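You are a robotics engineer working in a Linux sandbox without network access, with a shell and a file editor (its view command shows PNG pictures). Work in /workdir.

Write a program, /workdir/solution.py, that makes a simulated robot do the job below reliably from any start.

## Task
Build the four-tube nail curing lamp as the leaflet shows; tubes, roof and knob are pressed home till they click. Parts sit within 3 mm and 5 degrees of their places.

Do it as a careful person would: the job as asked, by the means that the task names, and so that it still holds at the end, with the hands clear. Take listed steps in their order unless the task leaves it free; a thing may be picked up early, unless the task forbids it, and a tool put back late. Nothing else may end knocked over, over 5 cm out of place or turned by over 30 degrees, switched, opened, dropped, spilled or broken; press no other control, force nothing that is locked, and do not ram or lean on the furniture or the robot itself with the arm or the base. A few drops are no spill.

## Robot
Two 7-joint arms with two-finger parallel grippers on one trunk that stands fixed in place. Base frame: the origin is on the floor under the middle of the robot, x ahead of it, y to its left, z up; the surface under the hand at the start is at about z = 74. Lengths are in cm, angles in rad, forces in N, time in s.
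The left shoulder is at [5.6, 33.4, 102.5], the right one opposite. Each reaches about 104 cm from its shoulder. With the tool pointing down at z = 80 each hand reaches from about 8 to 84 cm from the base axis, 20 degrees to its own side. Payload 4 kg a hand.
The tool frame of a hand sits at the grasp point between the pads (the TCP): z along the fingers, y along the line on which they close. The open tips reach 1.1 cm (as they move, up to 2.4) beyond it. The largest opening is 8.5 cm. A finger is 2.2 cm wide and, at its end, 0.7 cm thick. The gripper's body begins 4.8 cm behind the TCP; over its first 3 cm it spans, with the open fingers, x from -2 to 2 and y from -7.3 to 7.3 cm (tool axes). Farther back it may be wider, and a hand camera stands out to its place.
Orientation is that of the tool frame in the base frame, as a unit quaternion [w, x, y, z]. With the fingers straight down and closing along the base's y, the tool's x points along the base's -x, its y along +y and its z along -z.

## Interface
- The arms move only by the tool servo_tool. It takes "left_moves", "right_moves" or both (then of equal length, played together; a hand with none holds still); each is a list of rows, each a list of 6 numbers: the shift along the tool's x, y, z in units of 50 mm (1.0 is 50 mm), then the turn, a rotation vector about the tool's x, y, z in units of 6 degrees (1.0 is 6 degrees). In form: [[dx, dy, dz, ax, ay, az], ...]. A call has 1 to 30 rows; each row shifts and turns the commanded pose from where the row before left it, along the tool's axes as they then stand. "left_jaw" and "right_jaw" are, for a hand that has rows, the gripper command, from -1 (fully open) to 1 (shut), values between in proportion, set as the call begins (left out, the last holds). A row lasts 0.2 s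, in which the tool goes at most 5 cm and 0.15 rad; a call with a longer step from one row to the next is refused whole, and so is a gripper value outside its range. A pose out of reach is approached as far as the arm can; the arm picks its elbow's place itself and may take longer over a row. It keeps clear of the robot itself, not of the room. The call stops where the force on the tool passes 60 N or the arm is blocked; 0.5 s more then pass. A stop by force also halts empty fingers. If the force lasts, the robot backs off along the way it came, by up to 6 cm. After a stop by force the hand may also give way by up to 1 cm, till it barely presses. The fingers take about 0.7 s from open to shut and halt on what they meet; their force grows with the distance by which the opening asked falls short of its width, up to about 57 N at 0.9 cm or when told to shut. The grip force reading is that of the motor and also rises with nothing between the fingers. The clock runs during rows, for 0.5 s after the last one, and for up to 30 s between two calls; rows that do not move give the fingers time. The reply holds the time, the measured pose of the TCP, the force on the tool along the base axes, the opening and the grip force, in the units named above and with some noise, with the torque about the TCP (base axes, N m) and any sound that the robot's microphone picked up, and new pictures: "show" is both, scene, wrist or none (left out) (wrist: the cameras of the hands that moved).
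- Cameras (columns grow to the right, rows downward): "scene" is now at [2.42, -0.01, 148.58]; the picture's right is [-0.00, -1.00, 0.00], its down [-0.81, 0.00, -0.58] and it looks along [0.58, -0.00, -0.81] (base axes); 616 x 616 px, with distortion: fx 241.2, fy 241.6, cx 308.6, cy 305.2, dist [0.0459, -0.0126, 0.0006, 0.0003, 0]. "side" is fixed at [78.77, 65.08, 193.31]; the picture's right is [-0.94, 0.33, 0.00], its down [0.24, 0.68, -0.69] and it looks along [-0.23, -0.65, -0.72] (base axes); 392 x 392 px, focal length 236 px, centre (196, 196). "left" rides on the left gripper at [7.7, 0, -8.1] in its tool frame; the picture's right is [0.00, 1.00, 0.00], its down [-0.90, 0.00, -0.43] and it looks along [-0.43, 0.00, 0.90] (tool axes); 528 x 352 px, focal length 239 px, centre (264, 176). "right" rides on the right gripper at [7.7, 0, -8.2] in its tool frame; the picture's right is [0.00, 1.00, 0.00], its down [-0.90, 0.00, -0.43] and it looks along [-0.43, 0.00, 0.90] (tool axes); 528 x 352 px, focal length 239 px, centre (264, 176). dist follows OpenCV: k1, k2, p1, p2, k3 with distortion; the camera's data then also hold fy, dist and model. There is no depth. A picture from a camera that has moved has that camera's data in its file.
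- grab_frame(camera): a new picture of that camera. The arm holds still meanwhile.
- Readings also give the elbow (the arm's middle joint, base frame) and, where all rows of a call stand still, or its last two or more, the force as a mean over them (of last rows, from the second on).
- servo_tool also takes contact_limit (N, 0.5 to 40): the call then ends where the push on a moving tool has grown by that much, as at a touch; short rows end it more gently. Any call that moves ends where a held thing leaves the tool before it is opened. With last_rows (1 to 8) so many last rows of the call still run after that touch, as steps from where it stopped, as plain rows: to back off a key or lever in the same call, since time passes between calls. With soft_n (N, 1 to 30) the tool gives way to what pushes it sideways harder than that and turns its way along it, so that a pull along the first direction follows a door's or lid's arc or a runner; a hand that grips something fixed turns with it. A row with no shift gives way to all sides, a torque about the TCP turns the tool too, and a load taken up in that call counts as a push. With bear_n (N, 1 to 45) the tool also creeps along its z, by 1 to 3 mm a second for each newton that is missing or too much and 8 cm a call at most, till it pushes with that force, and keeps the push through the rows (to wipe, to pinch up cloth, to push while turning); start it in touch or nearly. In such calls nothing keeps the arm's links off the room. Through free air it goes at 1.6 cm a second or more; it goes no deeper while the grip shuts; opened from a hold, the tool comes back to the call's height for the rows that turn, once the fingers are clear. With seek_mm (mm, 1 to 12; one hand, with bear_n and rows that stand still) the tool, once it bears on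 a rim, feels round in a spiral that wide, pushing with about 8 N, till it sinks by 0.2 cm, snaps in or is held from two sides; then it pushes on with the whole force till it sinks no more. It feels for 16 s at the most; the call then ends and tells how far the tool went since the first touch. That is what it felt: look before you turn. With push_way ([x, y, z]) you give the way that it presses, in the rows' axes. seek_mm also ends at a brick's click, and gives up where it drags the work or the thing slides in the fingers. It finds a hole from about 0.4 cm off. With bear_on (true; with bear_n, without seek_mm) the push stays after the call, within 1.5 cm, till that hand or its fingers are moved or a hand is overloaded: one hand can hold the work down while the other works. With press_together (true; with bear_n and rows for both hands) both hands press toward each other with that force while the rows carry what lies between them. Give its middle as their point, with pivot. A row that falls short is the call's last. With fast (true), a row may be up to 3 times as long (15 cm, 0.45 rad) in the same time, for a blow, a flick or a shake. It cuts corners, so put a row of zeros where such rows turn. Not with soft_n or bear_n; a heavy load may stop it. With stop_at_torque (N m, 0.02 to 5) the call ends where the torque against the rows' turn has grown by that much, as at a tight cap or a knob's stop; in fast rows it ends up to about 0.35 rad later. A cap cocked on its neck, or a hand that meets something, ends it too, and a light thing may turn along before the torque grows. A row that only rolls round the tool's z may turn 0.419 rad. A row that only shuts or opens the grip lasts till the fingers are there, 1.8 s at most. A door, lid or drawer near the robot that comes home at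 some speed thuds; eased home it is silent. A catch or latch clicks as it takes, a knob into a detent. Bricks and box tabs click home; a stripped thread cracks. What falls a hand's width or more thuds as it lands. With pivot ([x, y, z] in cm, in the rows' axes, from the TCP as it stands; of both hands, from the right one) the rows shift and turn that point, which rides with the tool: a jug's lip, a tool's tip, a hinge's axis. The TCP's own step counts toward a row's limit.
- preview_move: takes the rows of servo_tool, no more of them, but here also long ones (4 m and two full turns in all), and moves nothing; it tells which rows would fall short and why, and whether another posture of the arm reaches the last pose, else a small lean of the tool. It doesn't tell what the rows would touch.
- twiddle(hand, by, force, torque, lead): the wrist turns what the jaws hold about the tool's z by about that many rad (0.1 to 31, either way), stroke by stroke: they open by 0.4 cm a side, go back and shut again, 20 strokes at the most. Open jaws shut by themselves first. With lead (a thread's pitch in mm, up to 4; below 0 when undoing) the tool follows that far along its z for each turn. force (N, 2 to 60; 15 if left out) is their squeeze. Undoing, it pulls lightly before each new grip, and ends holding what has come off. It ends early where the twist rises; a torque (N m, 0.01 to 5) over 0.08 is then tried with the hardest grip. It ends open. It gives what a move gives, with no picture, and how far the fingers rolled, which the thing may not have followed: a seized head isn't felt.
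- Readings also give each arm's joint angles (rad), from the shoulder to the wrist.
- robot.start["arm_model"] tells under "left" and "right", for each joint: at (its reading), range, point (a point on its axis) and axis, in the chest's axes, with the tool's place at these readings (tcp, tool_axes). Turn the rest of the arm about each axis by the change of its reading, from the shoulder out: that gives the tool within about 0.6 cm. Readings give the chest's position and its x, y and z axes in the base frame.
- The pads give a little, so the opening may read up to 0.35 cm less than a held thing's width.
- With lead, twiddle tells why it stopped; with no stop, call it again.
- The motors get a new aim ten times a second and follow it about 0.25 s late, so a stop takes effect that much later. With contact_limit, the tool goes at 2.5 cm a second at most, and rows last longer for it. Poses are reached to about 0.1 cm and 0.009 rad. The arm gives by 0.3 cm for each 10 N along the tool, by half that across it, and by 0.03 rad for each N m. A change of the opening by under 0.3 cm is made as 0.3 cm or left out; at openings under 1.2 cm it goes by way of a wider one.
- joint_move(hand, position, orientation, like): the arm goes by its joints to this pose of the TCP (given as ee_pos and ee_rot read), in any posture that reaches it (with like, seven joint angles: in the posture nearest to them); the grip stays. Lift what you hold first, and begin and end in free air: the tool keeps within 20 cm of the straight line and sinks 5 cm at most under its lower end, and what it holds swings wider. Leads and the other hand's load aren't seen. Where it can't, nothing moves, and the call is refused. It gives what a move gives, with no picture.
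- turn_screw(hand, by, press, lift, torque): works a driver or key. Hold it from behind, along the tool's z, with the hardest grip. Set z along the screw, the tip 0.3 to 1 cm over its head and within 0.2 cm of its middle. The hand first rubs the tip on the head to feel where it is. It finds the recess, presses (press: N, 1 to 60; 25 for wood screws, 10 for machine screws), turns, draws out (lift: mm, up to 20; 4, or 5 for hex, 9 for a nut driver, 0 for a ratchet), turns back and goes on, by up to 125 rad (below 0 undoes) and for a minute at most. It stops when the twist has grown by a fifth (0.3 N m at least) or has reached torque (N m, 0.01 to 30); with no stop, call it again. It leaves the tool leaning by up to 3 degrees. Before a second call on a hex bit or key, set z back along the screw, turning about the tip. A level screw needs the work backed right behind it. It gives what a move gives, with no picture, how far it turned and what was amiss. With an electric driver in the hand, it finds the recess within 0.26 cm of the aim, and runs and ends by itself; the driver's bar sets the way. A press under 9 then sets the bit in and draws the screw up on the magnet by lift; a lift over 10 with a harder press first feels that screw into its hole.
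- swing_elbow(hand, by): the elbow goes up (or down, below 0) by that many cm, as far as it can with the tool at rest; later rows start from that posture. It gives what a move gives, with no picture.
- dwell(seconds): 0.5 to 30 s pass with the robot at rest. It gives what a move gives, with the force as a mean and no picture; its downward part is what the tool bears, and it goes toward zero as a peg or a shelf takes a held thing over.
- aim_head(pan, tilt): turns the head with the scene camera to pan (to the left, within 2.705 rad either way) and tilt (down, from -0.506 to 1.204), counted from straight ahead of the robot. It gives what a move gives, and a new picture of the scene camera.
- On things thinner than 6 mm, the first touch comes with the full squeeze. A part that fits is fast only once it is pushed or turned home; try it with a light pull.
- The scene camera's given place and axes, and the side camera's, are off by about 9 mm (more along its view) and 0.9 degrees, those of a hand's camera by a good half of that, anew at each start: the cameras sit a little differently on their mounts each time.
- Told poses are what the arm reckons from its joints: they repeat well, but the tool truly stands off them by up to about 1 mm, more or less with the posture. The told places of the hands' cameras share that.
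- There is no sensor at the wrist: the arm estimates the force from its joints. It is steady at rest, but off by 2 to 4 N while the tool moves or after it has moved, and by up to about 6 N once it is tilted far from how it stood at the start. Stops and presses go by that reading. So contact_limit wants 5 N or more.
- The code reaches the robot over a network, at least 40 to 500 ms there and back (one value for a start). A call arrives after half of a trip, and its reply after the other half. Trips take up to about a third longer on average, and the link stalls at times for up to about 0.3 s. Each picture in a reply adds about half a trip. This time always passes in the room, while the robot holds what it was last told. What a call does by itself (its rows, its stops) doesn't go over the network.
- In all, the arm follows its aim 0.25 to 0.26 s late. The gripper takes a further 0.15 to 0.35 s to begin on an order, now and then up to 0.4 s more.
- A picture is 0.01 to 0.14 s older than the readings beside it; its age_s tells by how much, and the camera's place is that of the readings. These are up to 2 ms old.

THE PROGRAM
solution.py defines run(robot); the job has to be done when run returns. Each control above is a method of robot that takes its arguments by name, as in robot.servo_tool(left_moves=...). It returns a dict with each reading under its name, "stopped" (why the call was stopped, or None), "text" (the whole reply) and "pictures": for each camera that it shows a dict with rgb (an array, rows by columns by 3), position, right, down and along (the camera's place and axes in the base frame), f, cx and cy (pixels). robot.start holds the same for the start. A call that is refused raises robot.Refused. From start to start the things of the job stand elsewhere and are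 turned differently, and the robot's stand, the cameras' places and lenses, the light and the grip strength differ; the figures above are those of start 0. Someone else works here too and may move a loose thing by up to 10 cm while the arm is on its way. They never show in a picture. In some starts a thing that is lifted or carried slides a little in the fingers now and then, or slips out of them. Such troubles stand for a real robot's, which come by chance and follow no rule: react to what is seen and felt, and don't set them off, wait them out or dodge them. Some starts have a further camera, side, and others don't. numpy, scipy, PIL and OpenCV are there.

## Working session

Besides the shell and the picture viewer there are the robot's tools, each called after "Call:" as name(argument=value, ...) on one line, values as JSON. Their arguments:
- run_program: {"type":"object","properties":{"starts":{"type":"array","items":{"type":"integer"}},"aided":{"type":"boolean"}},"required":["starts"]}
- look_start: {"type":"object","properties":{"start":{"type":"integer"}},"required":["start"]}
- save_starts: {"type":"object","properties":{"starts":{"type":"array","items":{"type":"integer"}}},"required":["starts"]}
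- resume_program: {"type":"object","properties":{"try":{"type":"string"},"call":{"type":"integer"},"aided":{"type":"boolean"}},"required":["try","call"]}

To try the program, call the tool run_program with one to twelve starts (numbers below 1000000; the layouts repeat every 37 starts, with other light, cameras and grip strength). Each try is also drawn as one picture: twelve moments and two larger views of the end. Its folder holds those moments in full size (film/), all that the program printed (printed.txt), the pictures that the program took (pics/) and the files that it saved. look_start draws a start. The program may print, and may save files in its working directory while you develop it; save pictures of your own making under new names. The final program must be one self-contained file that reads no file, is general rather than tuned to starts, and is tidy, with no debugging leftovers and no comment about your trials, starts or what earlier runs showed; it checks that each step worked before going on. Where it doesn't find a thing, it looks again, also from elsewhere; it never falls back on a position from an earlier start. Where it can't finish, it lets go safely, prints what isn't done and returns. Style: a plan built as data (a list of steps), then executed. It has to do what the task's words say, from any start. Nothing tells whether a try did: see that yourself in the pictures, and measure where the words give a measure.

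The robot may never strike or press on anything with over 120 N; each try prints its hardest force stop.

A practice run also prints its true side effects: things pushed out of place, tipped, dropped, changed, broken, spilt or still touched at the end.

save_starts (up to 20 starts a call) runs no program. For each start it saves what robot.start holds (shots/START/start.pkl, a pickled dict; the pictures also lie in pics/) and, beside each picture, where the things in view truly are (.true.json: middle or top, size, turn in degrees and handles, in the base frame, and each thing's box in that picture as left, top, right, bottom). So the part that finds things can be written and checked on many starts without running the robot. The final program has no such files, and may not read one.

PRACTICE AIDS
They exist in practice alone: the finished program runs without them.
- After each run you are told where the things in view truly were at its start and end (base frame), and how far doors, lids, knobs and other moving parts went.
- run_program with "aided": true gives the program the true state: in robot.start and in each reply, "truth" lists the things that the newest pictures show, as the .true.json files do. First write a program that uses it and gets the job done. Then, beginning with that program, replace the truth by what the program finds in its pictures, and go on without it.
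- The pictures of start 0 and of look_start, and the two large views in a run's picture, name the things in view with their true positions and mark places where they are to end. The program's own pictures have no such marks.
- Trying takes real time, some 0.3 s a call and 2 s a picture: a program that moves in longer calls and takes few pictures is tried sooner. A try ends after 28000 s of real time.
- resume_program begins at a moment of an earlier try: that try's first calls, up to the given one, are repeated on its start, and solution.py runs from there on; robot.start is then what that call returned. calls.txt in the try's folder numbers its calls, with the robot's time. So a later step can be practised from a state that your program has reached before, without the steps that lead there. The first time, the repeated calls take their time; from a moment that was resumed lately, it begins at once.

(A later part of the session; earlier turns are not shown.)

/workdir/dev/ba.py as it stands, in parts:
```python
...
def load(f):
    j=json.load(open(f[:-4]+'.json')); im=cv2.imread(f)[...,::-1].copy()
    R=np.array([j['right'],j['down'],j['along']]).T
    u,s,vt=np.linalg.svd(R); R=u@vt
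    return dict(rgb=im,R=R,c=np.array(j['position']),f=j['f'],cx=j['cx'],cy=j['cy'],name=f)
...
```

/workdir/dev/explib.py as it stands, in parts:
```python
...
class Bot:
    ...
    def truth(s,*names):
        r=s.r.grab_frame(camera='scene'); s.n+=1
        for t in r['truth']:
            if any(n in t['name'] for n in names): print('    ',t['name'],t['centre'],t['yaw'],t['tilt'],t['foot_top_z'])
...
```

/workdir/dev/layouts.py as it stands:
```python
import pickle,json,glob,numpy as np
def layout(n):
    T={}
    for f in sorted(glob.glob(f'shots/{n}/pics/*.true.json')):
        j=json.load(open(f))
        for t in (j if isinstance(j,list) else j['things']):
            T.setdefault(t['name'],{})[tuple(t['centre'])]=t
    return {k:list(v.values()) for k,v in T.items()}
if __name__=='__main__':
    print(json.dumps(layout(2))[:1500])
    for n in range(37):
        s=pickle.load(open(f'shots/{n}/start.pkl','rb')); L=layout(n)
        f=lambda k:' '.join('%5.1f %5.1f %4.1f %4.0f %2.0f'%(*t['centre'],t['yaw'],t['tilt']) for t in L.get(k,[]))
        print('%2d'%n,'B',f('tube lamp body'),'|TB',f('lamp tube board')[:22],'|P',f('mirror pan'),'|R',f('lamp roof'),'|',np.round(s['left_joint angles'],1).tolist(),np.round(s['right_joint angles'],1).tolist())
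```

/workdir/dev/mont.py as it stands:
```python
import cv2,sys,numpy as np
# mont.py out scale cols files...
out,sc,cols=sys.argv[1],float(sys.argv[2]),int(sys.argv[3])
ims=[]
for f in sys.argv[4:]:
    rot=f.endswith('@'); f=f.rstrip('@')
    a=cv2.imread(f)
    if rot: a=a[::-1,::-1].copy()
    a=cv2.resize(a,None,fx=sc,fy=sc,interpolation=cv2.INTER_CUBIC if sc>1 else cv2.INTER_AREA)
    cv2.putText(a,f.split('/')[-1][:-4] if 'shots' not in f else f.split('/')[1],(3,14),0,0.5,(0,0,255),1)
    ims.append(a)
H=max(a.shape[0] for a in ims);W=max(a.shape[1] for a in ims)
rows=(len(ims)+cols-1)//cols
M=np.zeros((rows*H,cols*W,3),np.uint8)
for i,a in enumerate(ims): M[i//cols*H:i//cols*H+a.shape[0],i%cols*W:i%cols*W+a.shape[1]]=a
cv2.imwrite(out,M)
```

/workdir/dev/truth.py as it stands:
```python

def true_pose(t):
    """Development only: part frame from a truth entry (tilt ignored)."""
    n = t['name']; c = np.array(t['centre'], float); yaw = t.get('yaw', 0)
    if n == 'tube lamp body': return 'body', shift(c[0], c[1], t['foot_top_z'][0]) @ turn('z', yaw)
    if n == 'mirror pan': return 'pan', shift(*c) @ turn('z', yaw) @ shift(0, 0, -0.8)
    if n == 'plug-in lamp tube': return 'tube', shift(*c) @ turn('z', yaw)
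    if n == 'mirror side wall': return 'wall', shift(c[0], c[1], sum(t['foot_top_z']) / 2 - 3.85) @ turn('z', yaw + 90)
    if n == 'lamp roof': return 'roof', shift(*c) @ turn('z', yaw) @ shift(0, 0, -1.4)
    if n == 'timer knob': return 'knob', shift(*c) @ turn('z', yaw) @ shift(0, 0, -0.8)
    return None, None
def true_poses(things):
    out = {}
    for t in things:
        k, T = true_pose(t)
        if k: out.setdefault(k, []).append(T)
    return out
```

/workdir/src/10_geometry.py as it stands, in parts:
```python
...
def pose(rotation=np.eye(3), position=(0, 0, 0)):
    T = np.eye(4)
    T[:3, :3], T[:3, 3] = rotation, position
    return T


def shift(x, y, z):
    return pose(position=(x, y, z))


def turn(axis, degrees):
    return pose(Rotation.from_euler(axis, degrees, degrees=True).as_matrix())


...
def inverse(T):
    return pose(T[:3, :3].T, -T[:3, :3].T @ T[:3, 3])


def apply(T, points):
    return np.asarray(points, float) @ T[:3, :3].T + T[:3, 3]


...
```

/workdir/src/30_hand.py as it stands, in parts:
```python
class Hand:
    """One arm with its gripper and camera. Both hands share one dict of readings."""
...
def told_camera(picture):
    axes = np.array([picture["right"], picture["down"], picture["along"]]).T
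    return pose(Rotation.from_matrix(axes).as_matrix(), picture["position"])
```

View /workdir/pics/m.png

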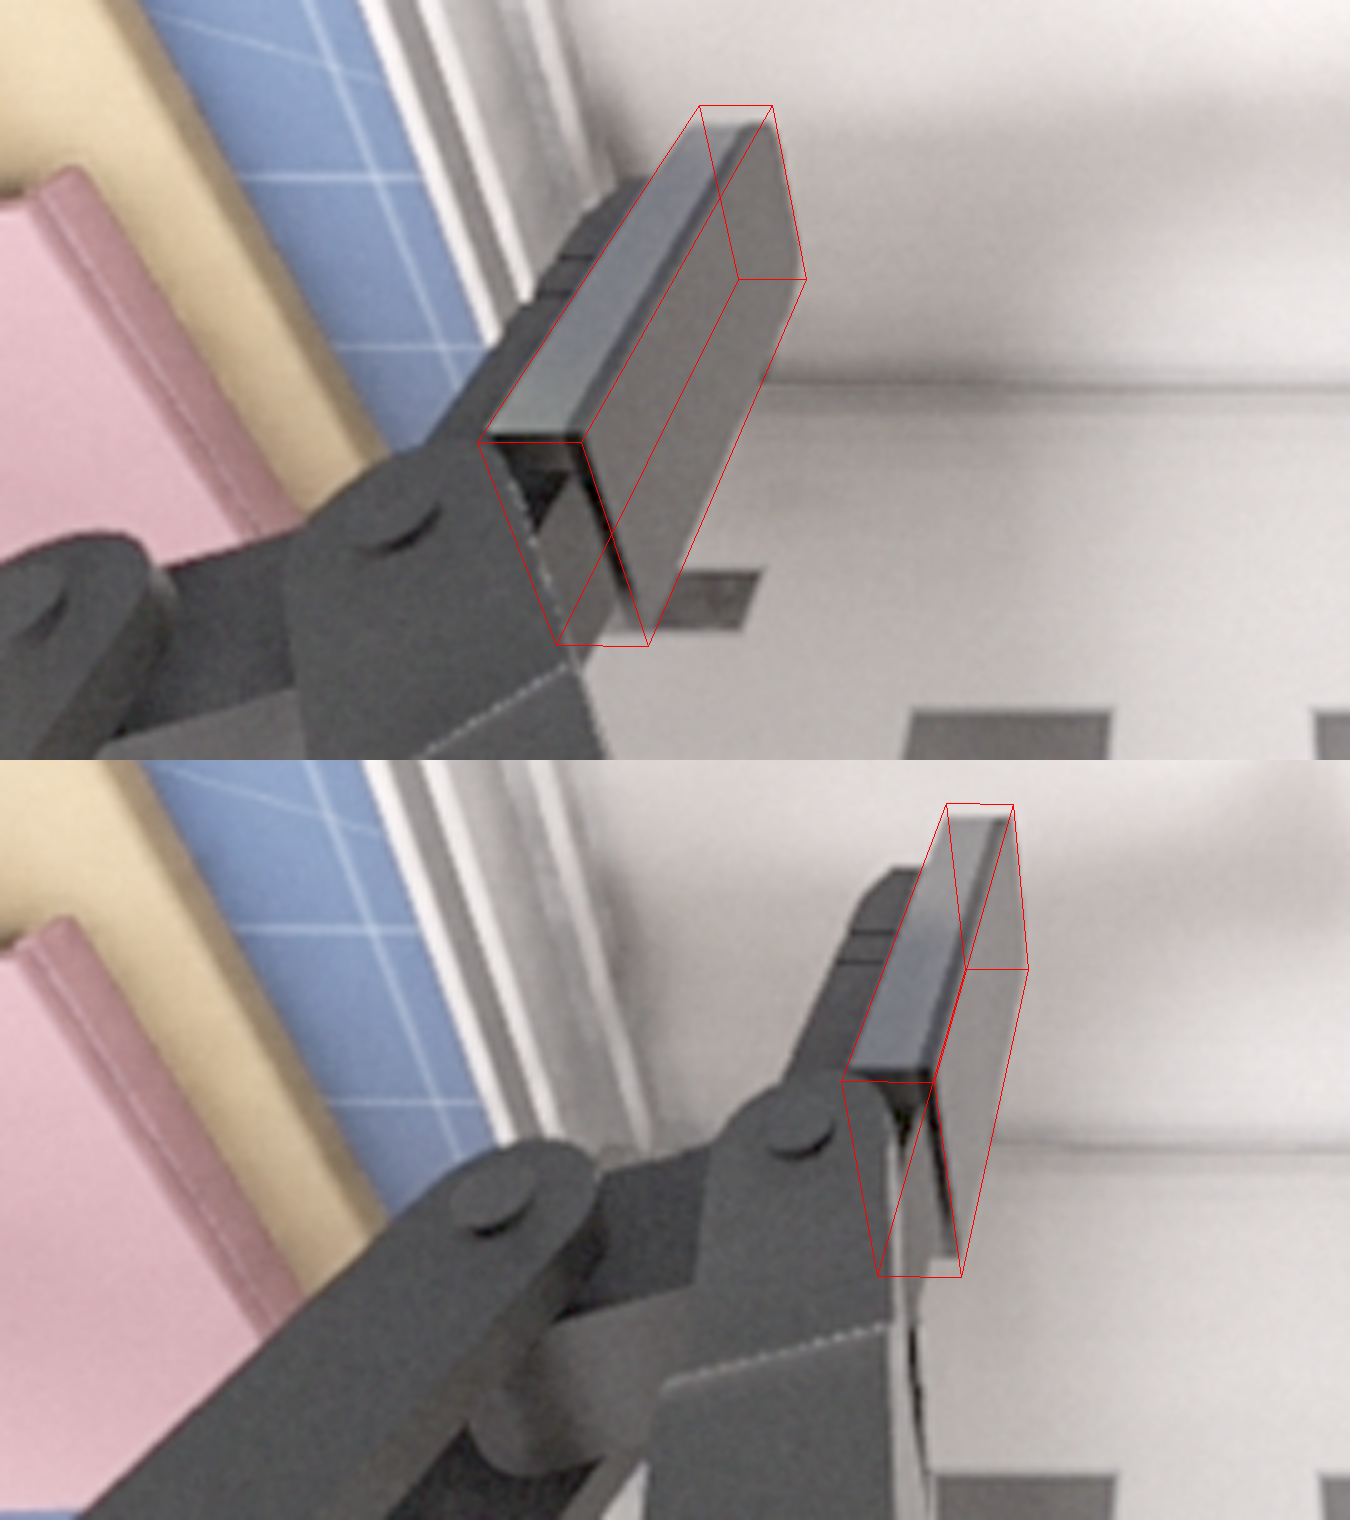

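```bash
cd /workdir; cat > /tmp/c.py <<'E'
import sys,glob,pickle; sys.path.insert(0,'dev')
exec(''.join(open(f).read() for f in sorted(glob.glob('src/[1-5]*.py'))+['dev/truth.py']))
from layouts import layout
rows={}
for n in range(37):
    s=pickle.load(open(f'shots/{n}/start.pkl','rb')); Ly=layout(n); W=true_poses([t for v in Ly.values() for t in v]); b=W['body'][0]
    tb=Ly['lamp tube board'][0]; TB=shift(*tb['centre'][:2],74.8)@turn('z',tb['yaw']+90)
    P={'roof':[apply(W['roof'][0],[(x,y,1.2) for x in(-9,-6,0,6,9) for y in(-4.5,4.5)])],
       'purple':[apply(T,[(0,5.15,.6)]) for T in W['tube']],
       'floor':[apply(b,[(x,y,1.1) for x in(-6,0,6) for y in(-7,-4)])],
       'top':[apply(b,[(x,8,9.2) for x in(-3,0,2)])],
       'pan':[apply(W['pan'][0],[(x,y,.3) for x in(-6,0,6) for y in(-2,3)])],
       'wood':[apply(TB,[(x,-11,0) for x in(-10,-5,0,4)])],
       'mint':[apply(TB,[(19,y,-.8) for y in(-3,0,3)]+[(-17,y,-.8) for y in(-3,0,3)])]}
    for h in('left','right'):
        p=s['pictures'][h]; C=told_camera(p); im=p['rgb'].astype(float); r={}
        for k,v in P.items():
            q=apply(inverse(C),np.concatenate(v)); uv=(q[:,:2]/q[:,2:]*p['f']+[264,176]).astype(int)
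            ok=(uv[:,0]>2)&(uv[:,0]<525)&(uv[:,1]>2)&(uv[:,1]<215)
            if ok.sum()>=2: r[k]=np.median(im[uv[ok,1],uv[ok,0]],0)
        rows[n,h]=r
for k in P:
    A=np.array([r[k] for r in rows.values() if k in r]); L=np.log(A+1)
    f=lambda v:np.round(np.percentile(v,[0,5,50,95,100]),2)
    print(k,len(A),'V',f(A.max(1)),'r/g',f(L[:,0]-L[:,1]),'b/g',f(L[:,2]-L[:,1]))
    D=np.array([np.log(r[k]+1)-np.log(r['floor']+1) for r in rows.values() if k in r and 'floor' in r])
    print('     rel',len(D),'v',f(np.exp(D[:,1])),'r/g',f(D[:,0]-D[:,1]),'b/g',f(D[:,2]-D[:,1]))
E
python3 /tmp/c.py; python3 dev/mont.py pics/m.png 0.75 4 $(for i in 0 3 7 9 14 15 21 25 30 31; do echo shots/$i/pics/000_left.png@ shots/$i/pics/000_right.png@; done)
```

```text
roof 25 V [158.  168.7 196.  224.  232.5] r/g [0.14 0.16 0.28 0.34 0.35] b/g [0.02 0.03 0.07 0.11 0.14]
     rel 25 v [0.57 0.59 0.64 0.75 0.79] r/g [0.13 0.16 0.27 0.31 0.32] b/g [0.02 0.03 0.06 0.08 0.08]
purple 52 V [ 62.   110.8  141.25 173.95 199.5 ] r/g [0.06 0.11 0.18 0.23 0.32] b/g [0.24 0.45 0.54 0.6  0.67]
     rel 52 v [0.19 0.3  0.36 0.45 0.47] r/g [0.1  0.13 0.17 0.2  0.29] b/g [0.24 0.47 0.54 0.6  0.61]
floor 74 V [199.5  216.82 239.75 255.   255.  ] r/g [-0.1  -0.02  0.    0.06  0.12] b/g [-0.08 -0.03  0.    0.03  0.06]
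     rel 74 v [1. 1. 1. 1. 1.] r/g [0. 0. 0. 0. 0.] b/g [0. 0. 0. 0. 0.]
top 26 V [221.   222.25 240.   255.   255.  ] r/g [-0.1  -0.02  0.    0.06  0.07] b/g [-0.03 -0.02  0.    0.03  0.06]
     rel 26 v [0.96 0.99 1.   1.04 1.09] r/g [-0.01 -0.01  0.    0.01  0.01] b/g [-0.02 -0.01  0.    0.01  0.01]
pan 38 V [ 30.5   97.55 122.   142.1  145.5 ] r/g [-0.11  0.02  0.06  0.12  0.2 ] b/g [-0.17 -0.13 -0.08 -0.03  0.08]
     rel 38 v [0.13 0.41 0.49 0.54 0.6 ] r/g [-0.01  0.02  0.05  0.08  0.1 ] b/g [-0.12 -0.11 -0.09 -0.04  0.03]
wood 68 V [164.   174.38 214.25 242.3  255.  ] r/g [0.   0.07 0.12 0.18 0.27] b/g [-0.38 -0.32 -0.26 -0.19 -0.18]
     rel 68 v [0.67 0.69 0.8  0.88 0.95] r/g [0.05 0.08 0.11 0.15 0.18] b/g [-0.35 -0.31 -0.26 -0.21 -0.19]
mint 63 V [136.  151.2 199.  218.  240. ] r/g [-0.21 -0.13 -0.09 -0.03  0.04] b/g [-0.14 -0.09 -0.04 -0.01  0.02]
     rel 63 v [0.63 0.67 0.84 0.94 1.01] r/g [-0.13 -0.12 -0.09 -0.07 -0.05] b/g [-0.09 -0.07 -0.04 -0.02 -0.01]
```

View /workdir/pics/m.png

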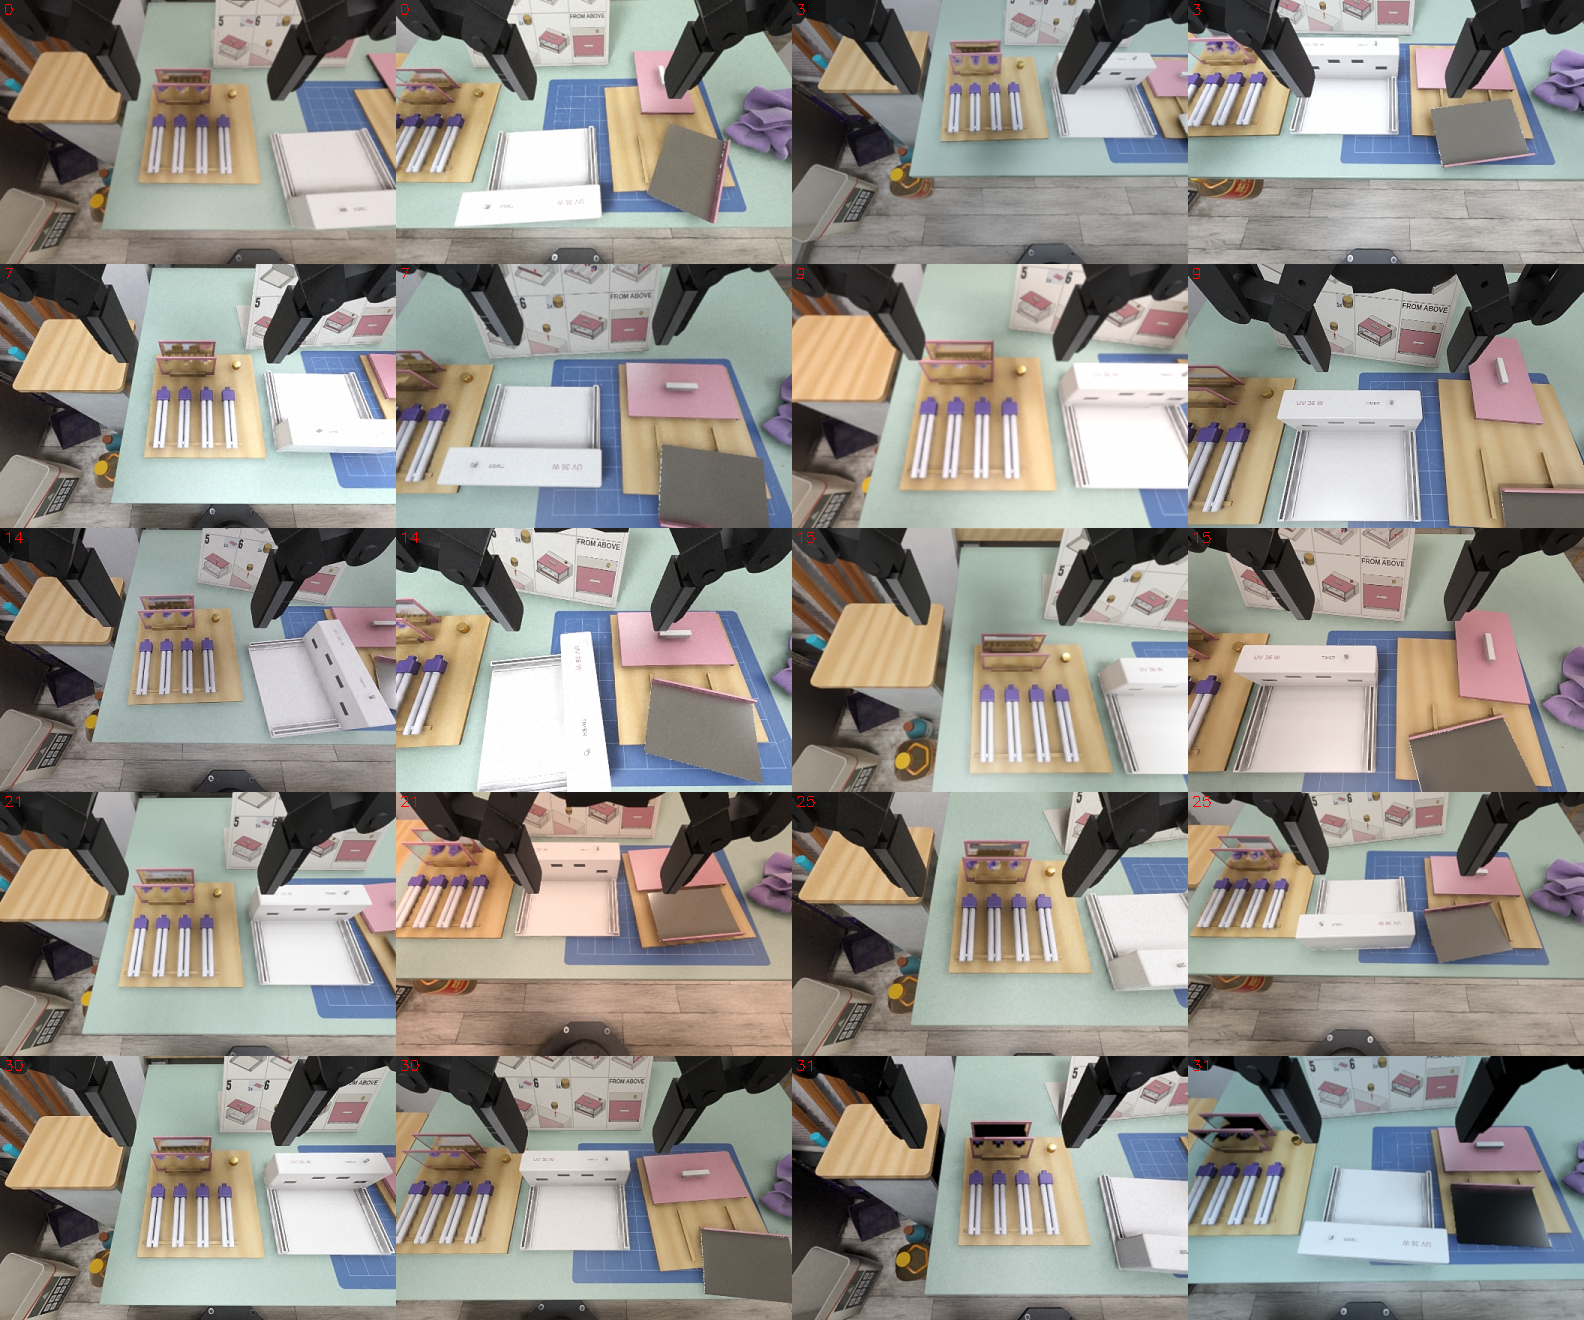

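```bash
cd /workdir; cat > /tmp/c.py <<'E'
import sys,glob,pickle; sys.path.insert(0,'dev')
exec(''.join(open(f).read() for f in sorted(glob.glob('src/[1-5]*.py'))))
class Rb: pass
for n in range(37):
    s=pickle.load(open(f'shots/{n}/start.pkl','rb')); Rb.start=s; o=[]
    for h in('left','right'):
        p=s['pictures'][h]; M=Hand(Rb,h,dict(s)).mount
        o.append('%s %s f%.1f %s %s'%(np.round(M[:3,3],1),np.round(M[:3,2],2),p['f'],p['rgb'].shape[:2] if p['rgb'].shape[:2]!=(352,528) else '',{k:p[k] for k in p if k not in('rgb','position','right','down','along','f','age_s') and not(k=='cx' and p[k]==264) and not (k=='cy' and p[k]==176)} or ''))
    print(n,*o)
E
python3 /tmp/c.py | sed 's/  */ /g'
```

```text
0 [ 7.7 -0. -8.1] [-0.43 -0. 0.9 ] f238.6 [ 7.8 -0. -8.1] [-0.43 -0. 0.9 ] f238.6 
1 [ 7.7 -0. -8.1] [-0.43 -0. 0.9 ] f238.6 [ 7.8 -0. -8.1] [-0.43 -0. 0.9 ] f238.6 
2 [ 7.7 0. -8.1] [-0.43 -0. 0.9 ] f238.6 [ 7.6 -0. -8.2] [-0.43 -0. 0.9 ] f238.6 
3 [ 7.7 -0. -8.1] [-0.43 -0. 0.9 ] f238.6 [ 7.7 0. -8.1] [-0.43 -0. 0.9 ] f238.6 
4 [ 7.7 0. -8.1] [-0.43 0. 0.9 ] f238.6 [ 7.7 0.1 -8.1] [-0.43 0. 0.9 ] f238.6 
5 [ 7.6 -0. -8.1] [-0.43 0. 0.9 ] f238.6 [ 7.6 -0.1 -8.1] [-0.43 0. 0.9 ] f238.6 
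6 [ 7.7 -0. -8.1] [-0.43 0. 0.9 ] f238.6 [ 7.8 -0.1 -8.1] [-0.43 0. 0.9 ] f238.6 
7 [ 7.6 -0.1 -8.1] [-0.43 0. 0.9 ] f238.6 [ 7.7 -0.1 -8.1] [-0.43 0. 0.9 ] f238.6 
8 [ 7.6 0. -8.1] [-0.43 0. 0.9 ] f238.6 [ 7.6 0. -8.2] [-0.43 0. 0.9 ] f238.6 
9 [ 7.7 -0. -8.1] [-0.43 -0. 0.9 ] f238.6 [ 7.6 0. -7.9] [-0.43 -0. 0.9 ] f238.6 
10 [ 7.7 0.1 -8.1] [-0.43 -0. 0.9 ] f238.6 [ 7.7 0.1 -8.1] [-0.43 -0. 0.9 ] f238.6 
11 [ 7.6 0. -8.1] [-0.43 0. 0.9 ] f238.6 [ 7.5 -0. -8. ] [-0.43 0. 0.9 ] f238.6 
12 [ 7.7 -0. -8.1] [-0.43 -0. 0.9 ] f238.6 [ 7.7 -0.1 -8.1] [-0.43 -0. 0.9 ] f238.6 
13 [ 7.6 0. -8. ] [-0.43 0. 0.9 ] f238.6 [ 7.7 0.1 -8.1] [-0.43 0. 0.9 ] f238.6 
14 [ 7.7 -0.1 -8.1] [-0.43 0. 0.9 ] f238.6 [ 7.8 -0. -8.1] [-0.43 -0. 0.9 ] f238.6 
15 [ 7.7 -0. -8.1] [-0.43 0. 0.9 ] f238.6 [ 7.8 -0.1 -8.1] [-0.43 0. 0.9 ] f238.6 
16 [ 7.7 -0. -8.1] [-0.43 -0. 0.9 ] f238.6 [ 7.6 -0.1 -8.1] [-0.43 0. 0.9 ] f238.6 
17 [ 7.7 -0.1 -8.1] [-0.43 0. 0.9 ] f238.6 [ 7.7 -0. -8.2] [-0.43 0. 0.9 ] f238.6 
18 [ 7.6 0. -8.1] [-0.43 -0. 0.9 ] f238.6 [ 7.6 0. -8.2] [-0.43 -0. 0.9 ] f238.6 
19 [ 7.7 -0. -8.1] [-0.43 0. 0.9 ] f238.6 [ 7.7 -0. -8.1] [-0.43 0. 0.9 ] f238.6 
20 [ 7.7 0. -8.1] [-0.43 -0. 0.9 ] f238.6 [ 7.7 0. -8.1] [-0.43 -0. 0.9 ] f238.6 
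21 [ 7.7 -0. -8.1] [-0.43 -0. 0.9 ] f238.6 [ 7.7 -0. -8.2] [-0.43 -0. 0.9 ] f238.6 
22 [ 7.7 -0. -8.1] [-0.43 0. 0.9 ] f238.6 [ 7.5 -0.1 -7.9] [-0.43 -0. 0.9 ] f238.6 
23 [ 7.7 -0. -8.1] [-0.43 -0. 0.9 ] f238.6 [ 7.7 -0. -8.2] [-0.43 -0. 0.9 ] f238.6 
24 [ 7.7 0.1 -8.1] [-0.43 0. 0.9 ] f238.6 [ 7.7 0.1 -8.1] [-0.43 0. 0.9 ] f238.6 
25 [ 7.9 0. -8. ] [-0.43 -0. 0.9 ] f238.6 [ 7.7 -0. -8.1] [-0.43 0. 0.9 ] f238.6 
26 [ 7.7 -0.1 -8.1] [-0.43 0. 0.9 ] f238.6 [ 7.7 -0.1 -8.1] [-0.43 0. 0.9 ] f238.6 
27 [ 7.7 -0. -8.1] [-0.43 0. 0.9 ] f238.6 [ 7.8 -0. -8.1] [-0.43 0. 0.9 ] f238.6 
28 [ 7.7 -0. -8.1] [-0.43 -0. 0.9 ] f238.6 [ 7.7 -0.1 -8.1] [-0.43 -0. 0.9 ] f238.6 
29 [ 7.7 0.1 -8.1] [-0.43 -0. 0.9 ] f238.6 [ 7.6 0. -8.1] [-0.43 0. 0.9 ] f238.6 
30 [ 7.7 -0.1 -8.1] [-0.43 -0. 0.9 ] f238.6 [ 7.7 -0.1 -8.1] [-0.43 -0. 0.9 ] f238.6 
31 [ 7.6 -0. -8.1] [-0.43 -0. 0.9 ] f238.6 [ 7.7 -0.1 -8.2] [-0.43 -0. 0.9 ] f238.6 
32 [ 7.7 0. -8.1] [-0.43 0. 0.9 ] f238.6 [ 7.6 -0. -8.2] [-0.43 0. 0.9 ] f238.6 
33 [ 7.7 0. -8.1] [-0.43 -0. 0.9 ] f238.6 [ 7.6 -0. -8.2] [-0.43 0. 0.9 ] f238.6 
34 [ 7.7 0. -8.1] [-0.43 -0. 0.9 ] f238.6 [ 7.8 -0. -8.1] [-0.43 0. 0.9 ] f238.6 
35 [ 7.7 0. -8.1] [-0.43 0. 0.9 ] f238.6 [ 7.6 0. -8.2] [-0.43 0. 0.9 ] f238.6 
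36 [ 7.7 -0. -8.1] [-0.43 -0. 0.9 ] f238.6 [ 7.8 -0. -8.1] [-0.43 -0. 0.9 ] f238.6 
```

```bash
cd /workdir; python3 dev/mont.py pics/m.png 1 3 shots/9/pics/000_right.png shots/0/pics/000_right.png shots/21/pics/000_right.png shots/9/pics/000_left.png shots/7/pics/000_right.png shots/3/pics/000_left.png; cat shots/9/pics/000_right.json; python3 -c "
import pickle
for n in (9,0,21,7):
    s=pickle.load(open(f'shots/{n}/start.pkl','rb')); print(s['right_finger_gap'],s['right_ee_pos'],s['right_ee_rot'],s['pictures']['right']['position'])"
```

```text
{"position": [45.86, -9.17, 110.02], "right": [0.0047, 1.0, -0.0003], "down": [0.9013, -0.0041, 0.4332], "along": [0.4332, -0.0022, -0.9013], "f": 238.6, "cx": 264.0, "cy": 176.0, "age_s": 0.03}8.51 [53.53, -9.19, 102.13] [0.002, 0.002, 1.0, 0.001] [ 45.86  -9.17 110.02]
8.53 [44.42, -11.85, 107.63] [0.0, 0.0, 1.0, 0.0] [ 36.67 -11.87 115.76]
8.53 [37.34, -4.74, 104.57] [0.001, -0.001, 1.0, -0.001] [ 29.58  -4.76 112.72]
8.51 [49.38, -22.65, 104.72] [0.001, -0.001, 1.0, 0.0] [ 41.63 -22.73 112.81]
```

View /workdir/pics/m.png

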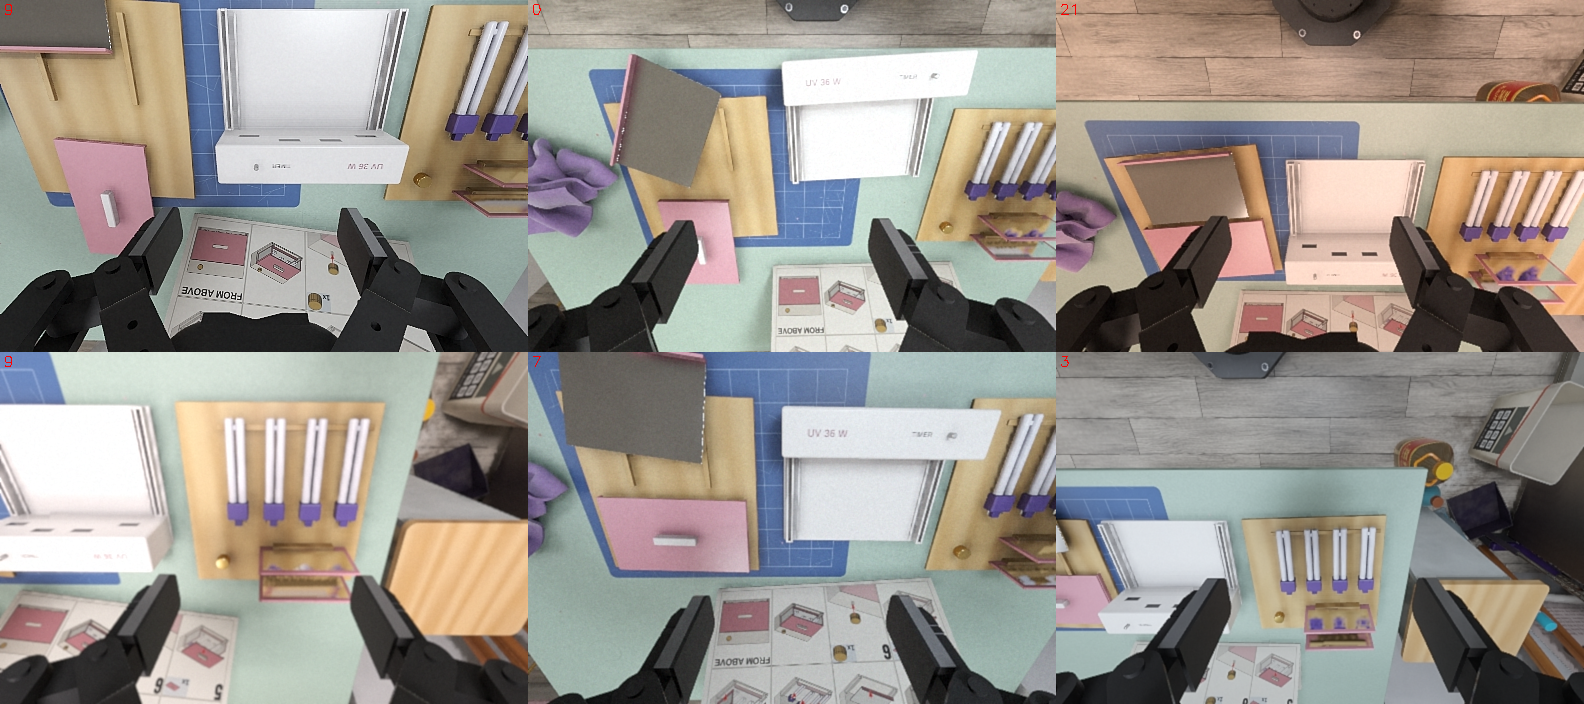

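```bash
cd /workdir; cat > /tmp/c.py <<'E'
import sys,glob,pickle; sys.path.insert(0,'dev')
exec(''.join(open(f).read() for f in sorted(glob.glob('src/[1-5]*.py'))))
np.set_printoptions(precision=4,suppress=True,linewidth=160)
log=pickle.load(open('runs/012_start2/log.pkl','rb')); rd={}; M={'left':[],'right':[]}
for n,kw,r in log:
    rd.update(r)
    if n=='grab_frame':
        h=kw['camera']; w,x,y,z=rd[h+'_ee_rot']; T=pose(Rotation.from_quat([x,y,z,w]).as_matrix(),rd[h+'_ee_pos'])
        M[h].append(inverse(T)@told_camera(r['pictures'][h]))
for h in M: print(np.median(M[h],0),np.std(M[h],0)[:3,3],np.abs(np.array(M[h])-np.median(M[h],0)).max(0)[:3])
E
python3 /tmp/c.py
```

```text
[[-0.0009 -0.9028 -0.4301  7.6884]
 [ 1.     -0.0009 -0.0006 -0.0029]
 [-0.     -0.4301  0.9028 -8.1295]
 [ 0.      0.      0.      1.    ]] [0.0345 0.0329 0.0164] [[0.0015 0.0011 0.0023 0.0694]
 [0.     0.0019 0.0063 0.1096]
 [0.006  0.0023 0.0011 0.038 ]]
[[-0.0016 -0.9026 -0.4304  7.6499]
 [ 1.     -0.0018  0.0006  0.0469]
 [-0.0015 -0.4304  0.9026 -8.1534]
 [ 0.      0.      0.      1.    ]] [0.0262 0.0195 0.0274] [[0.0017 0.0006 0.0013 0.0679]
 [0.     0.0019 0.0025 0.0334]
 [0.0024 0.0013 0.0006 0.0741]]
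```

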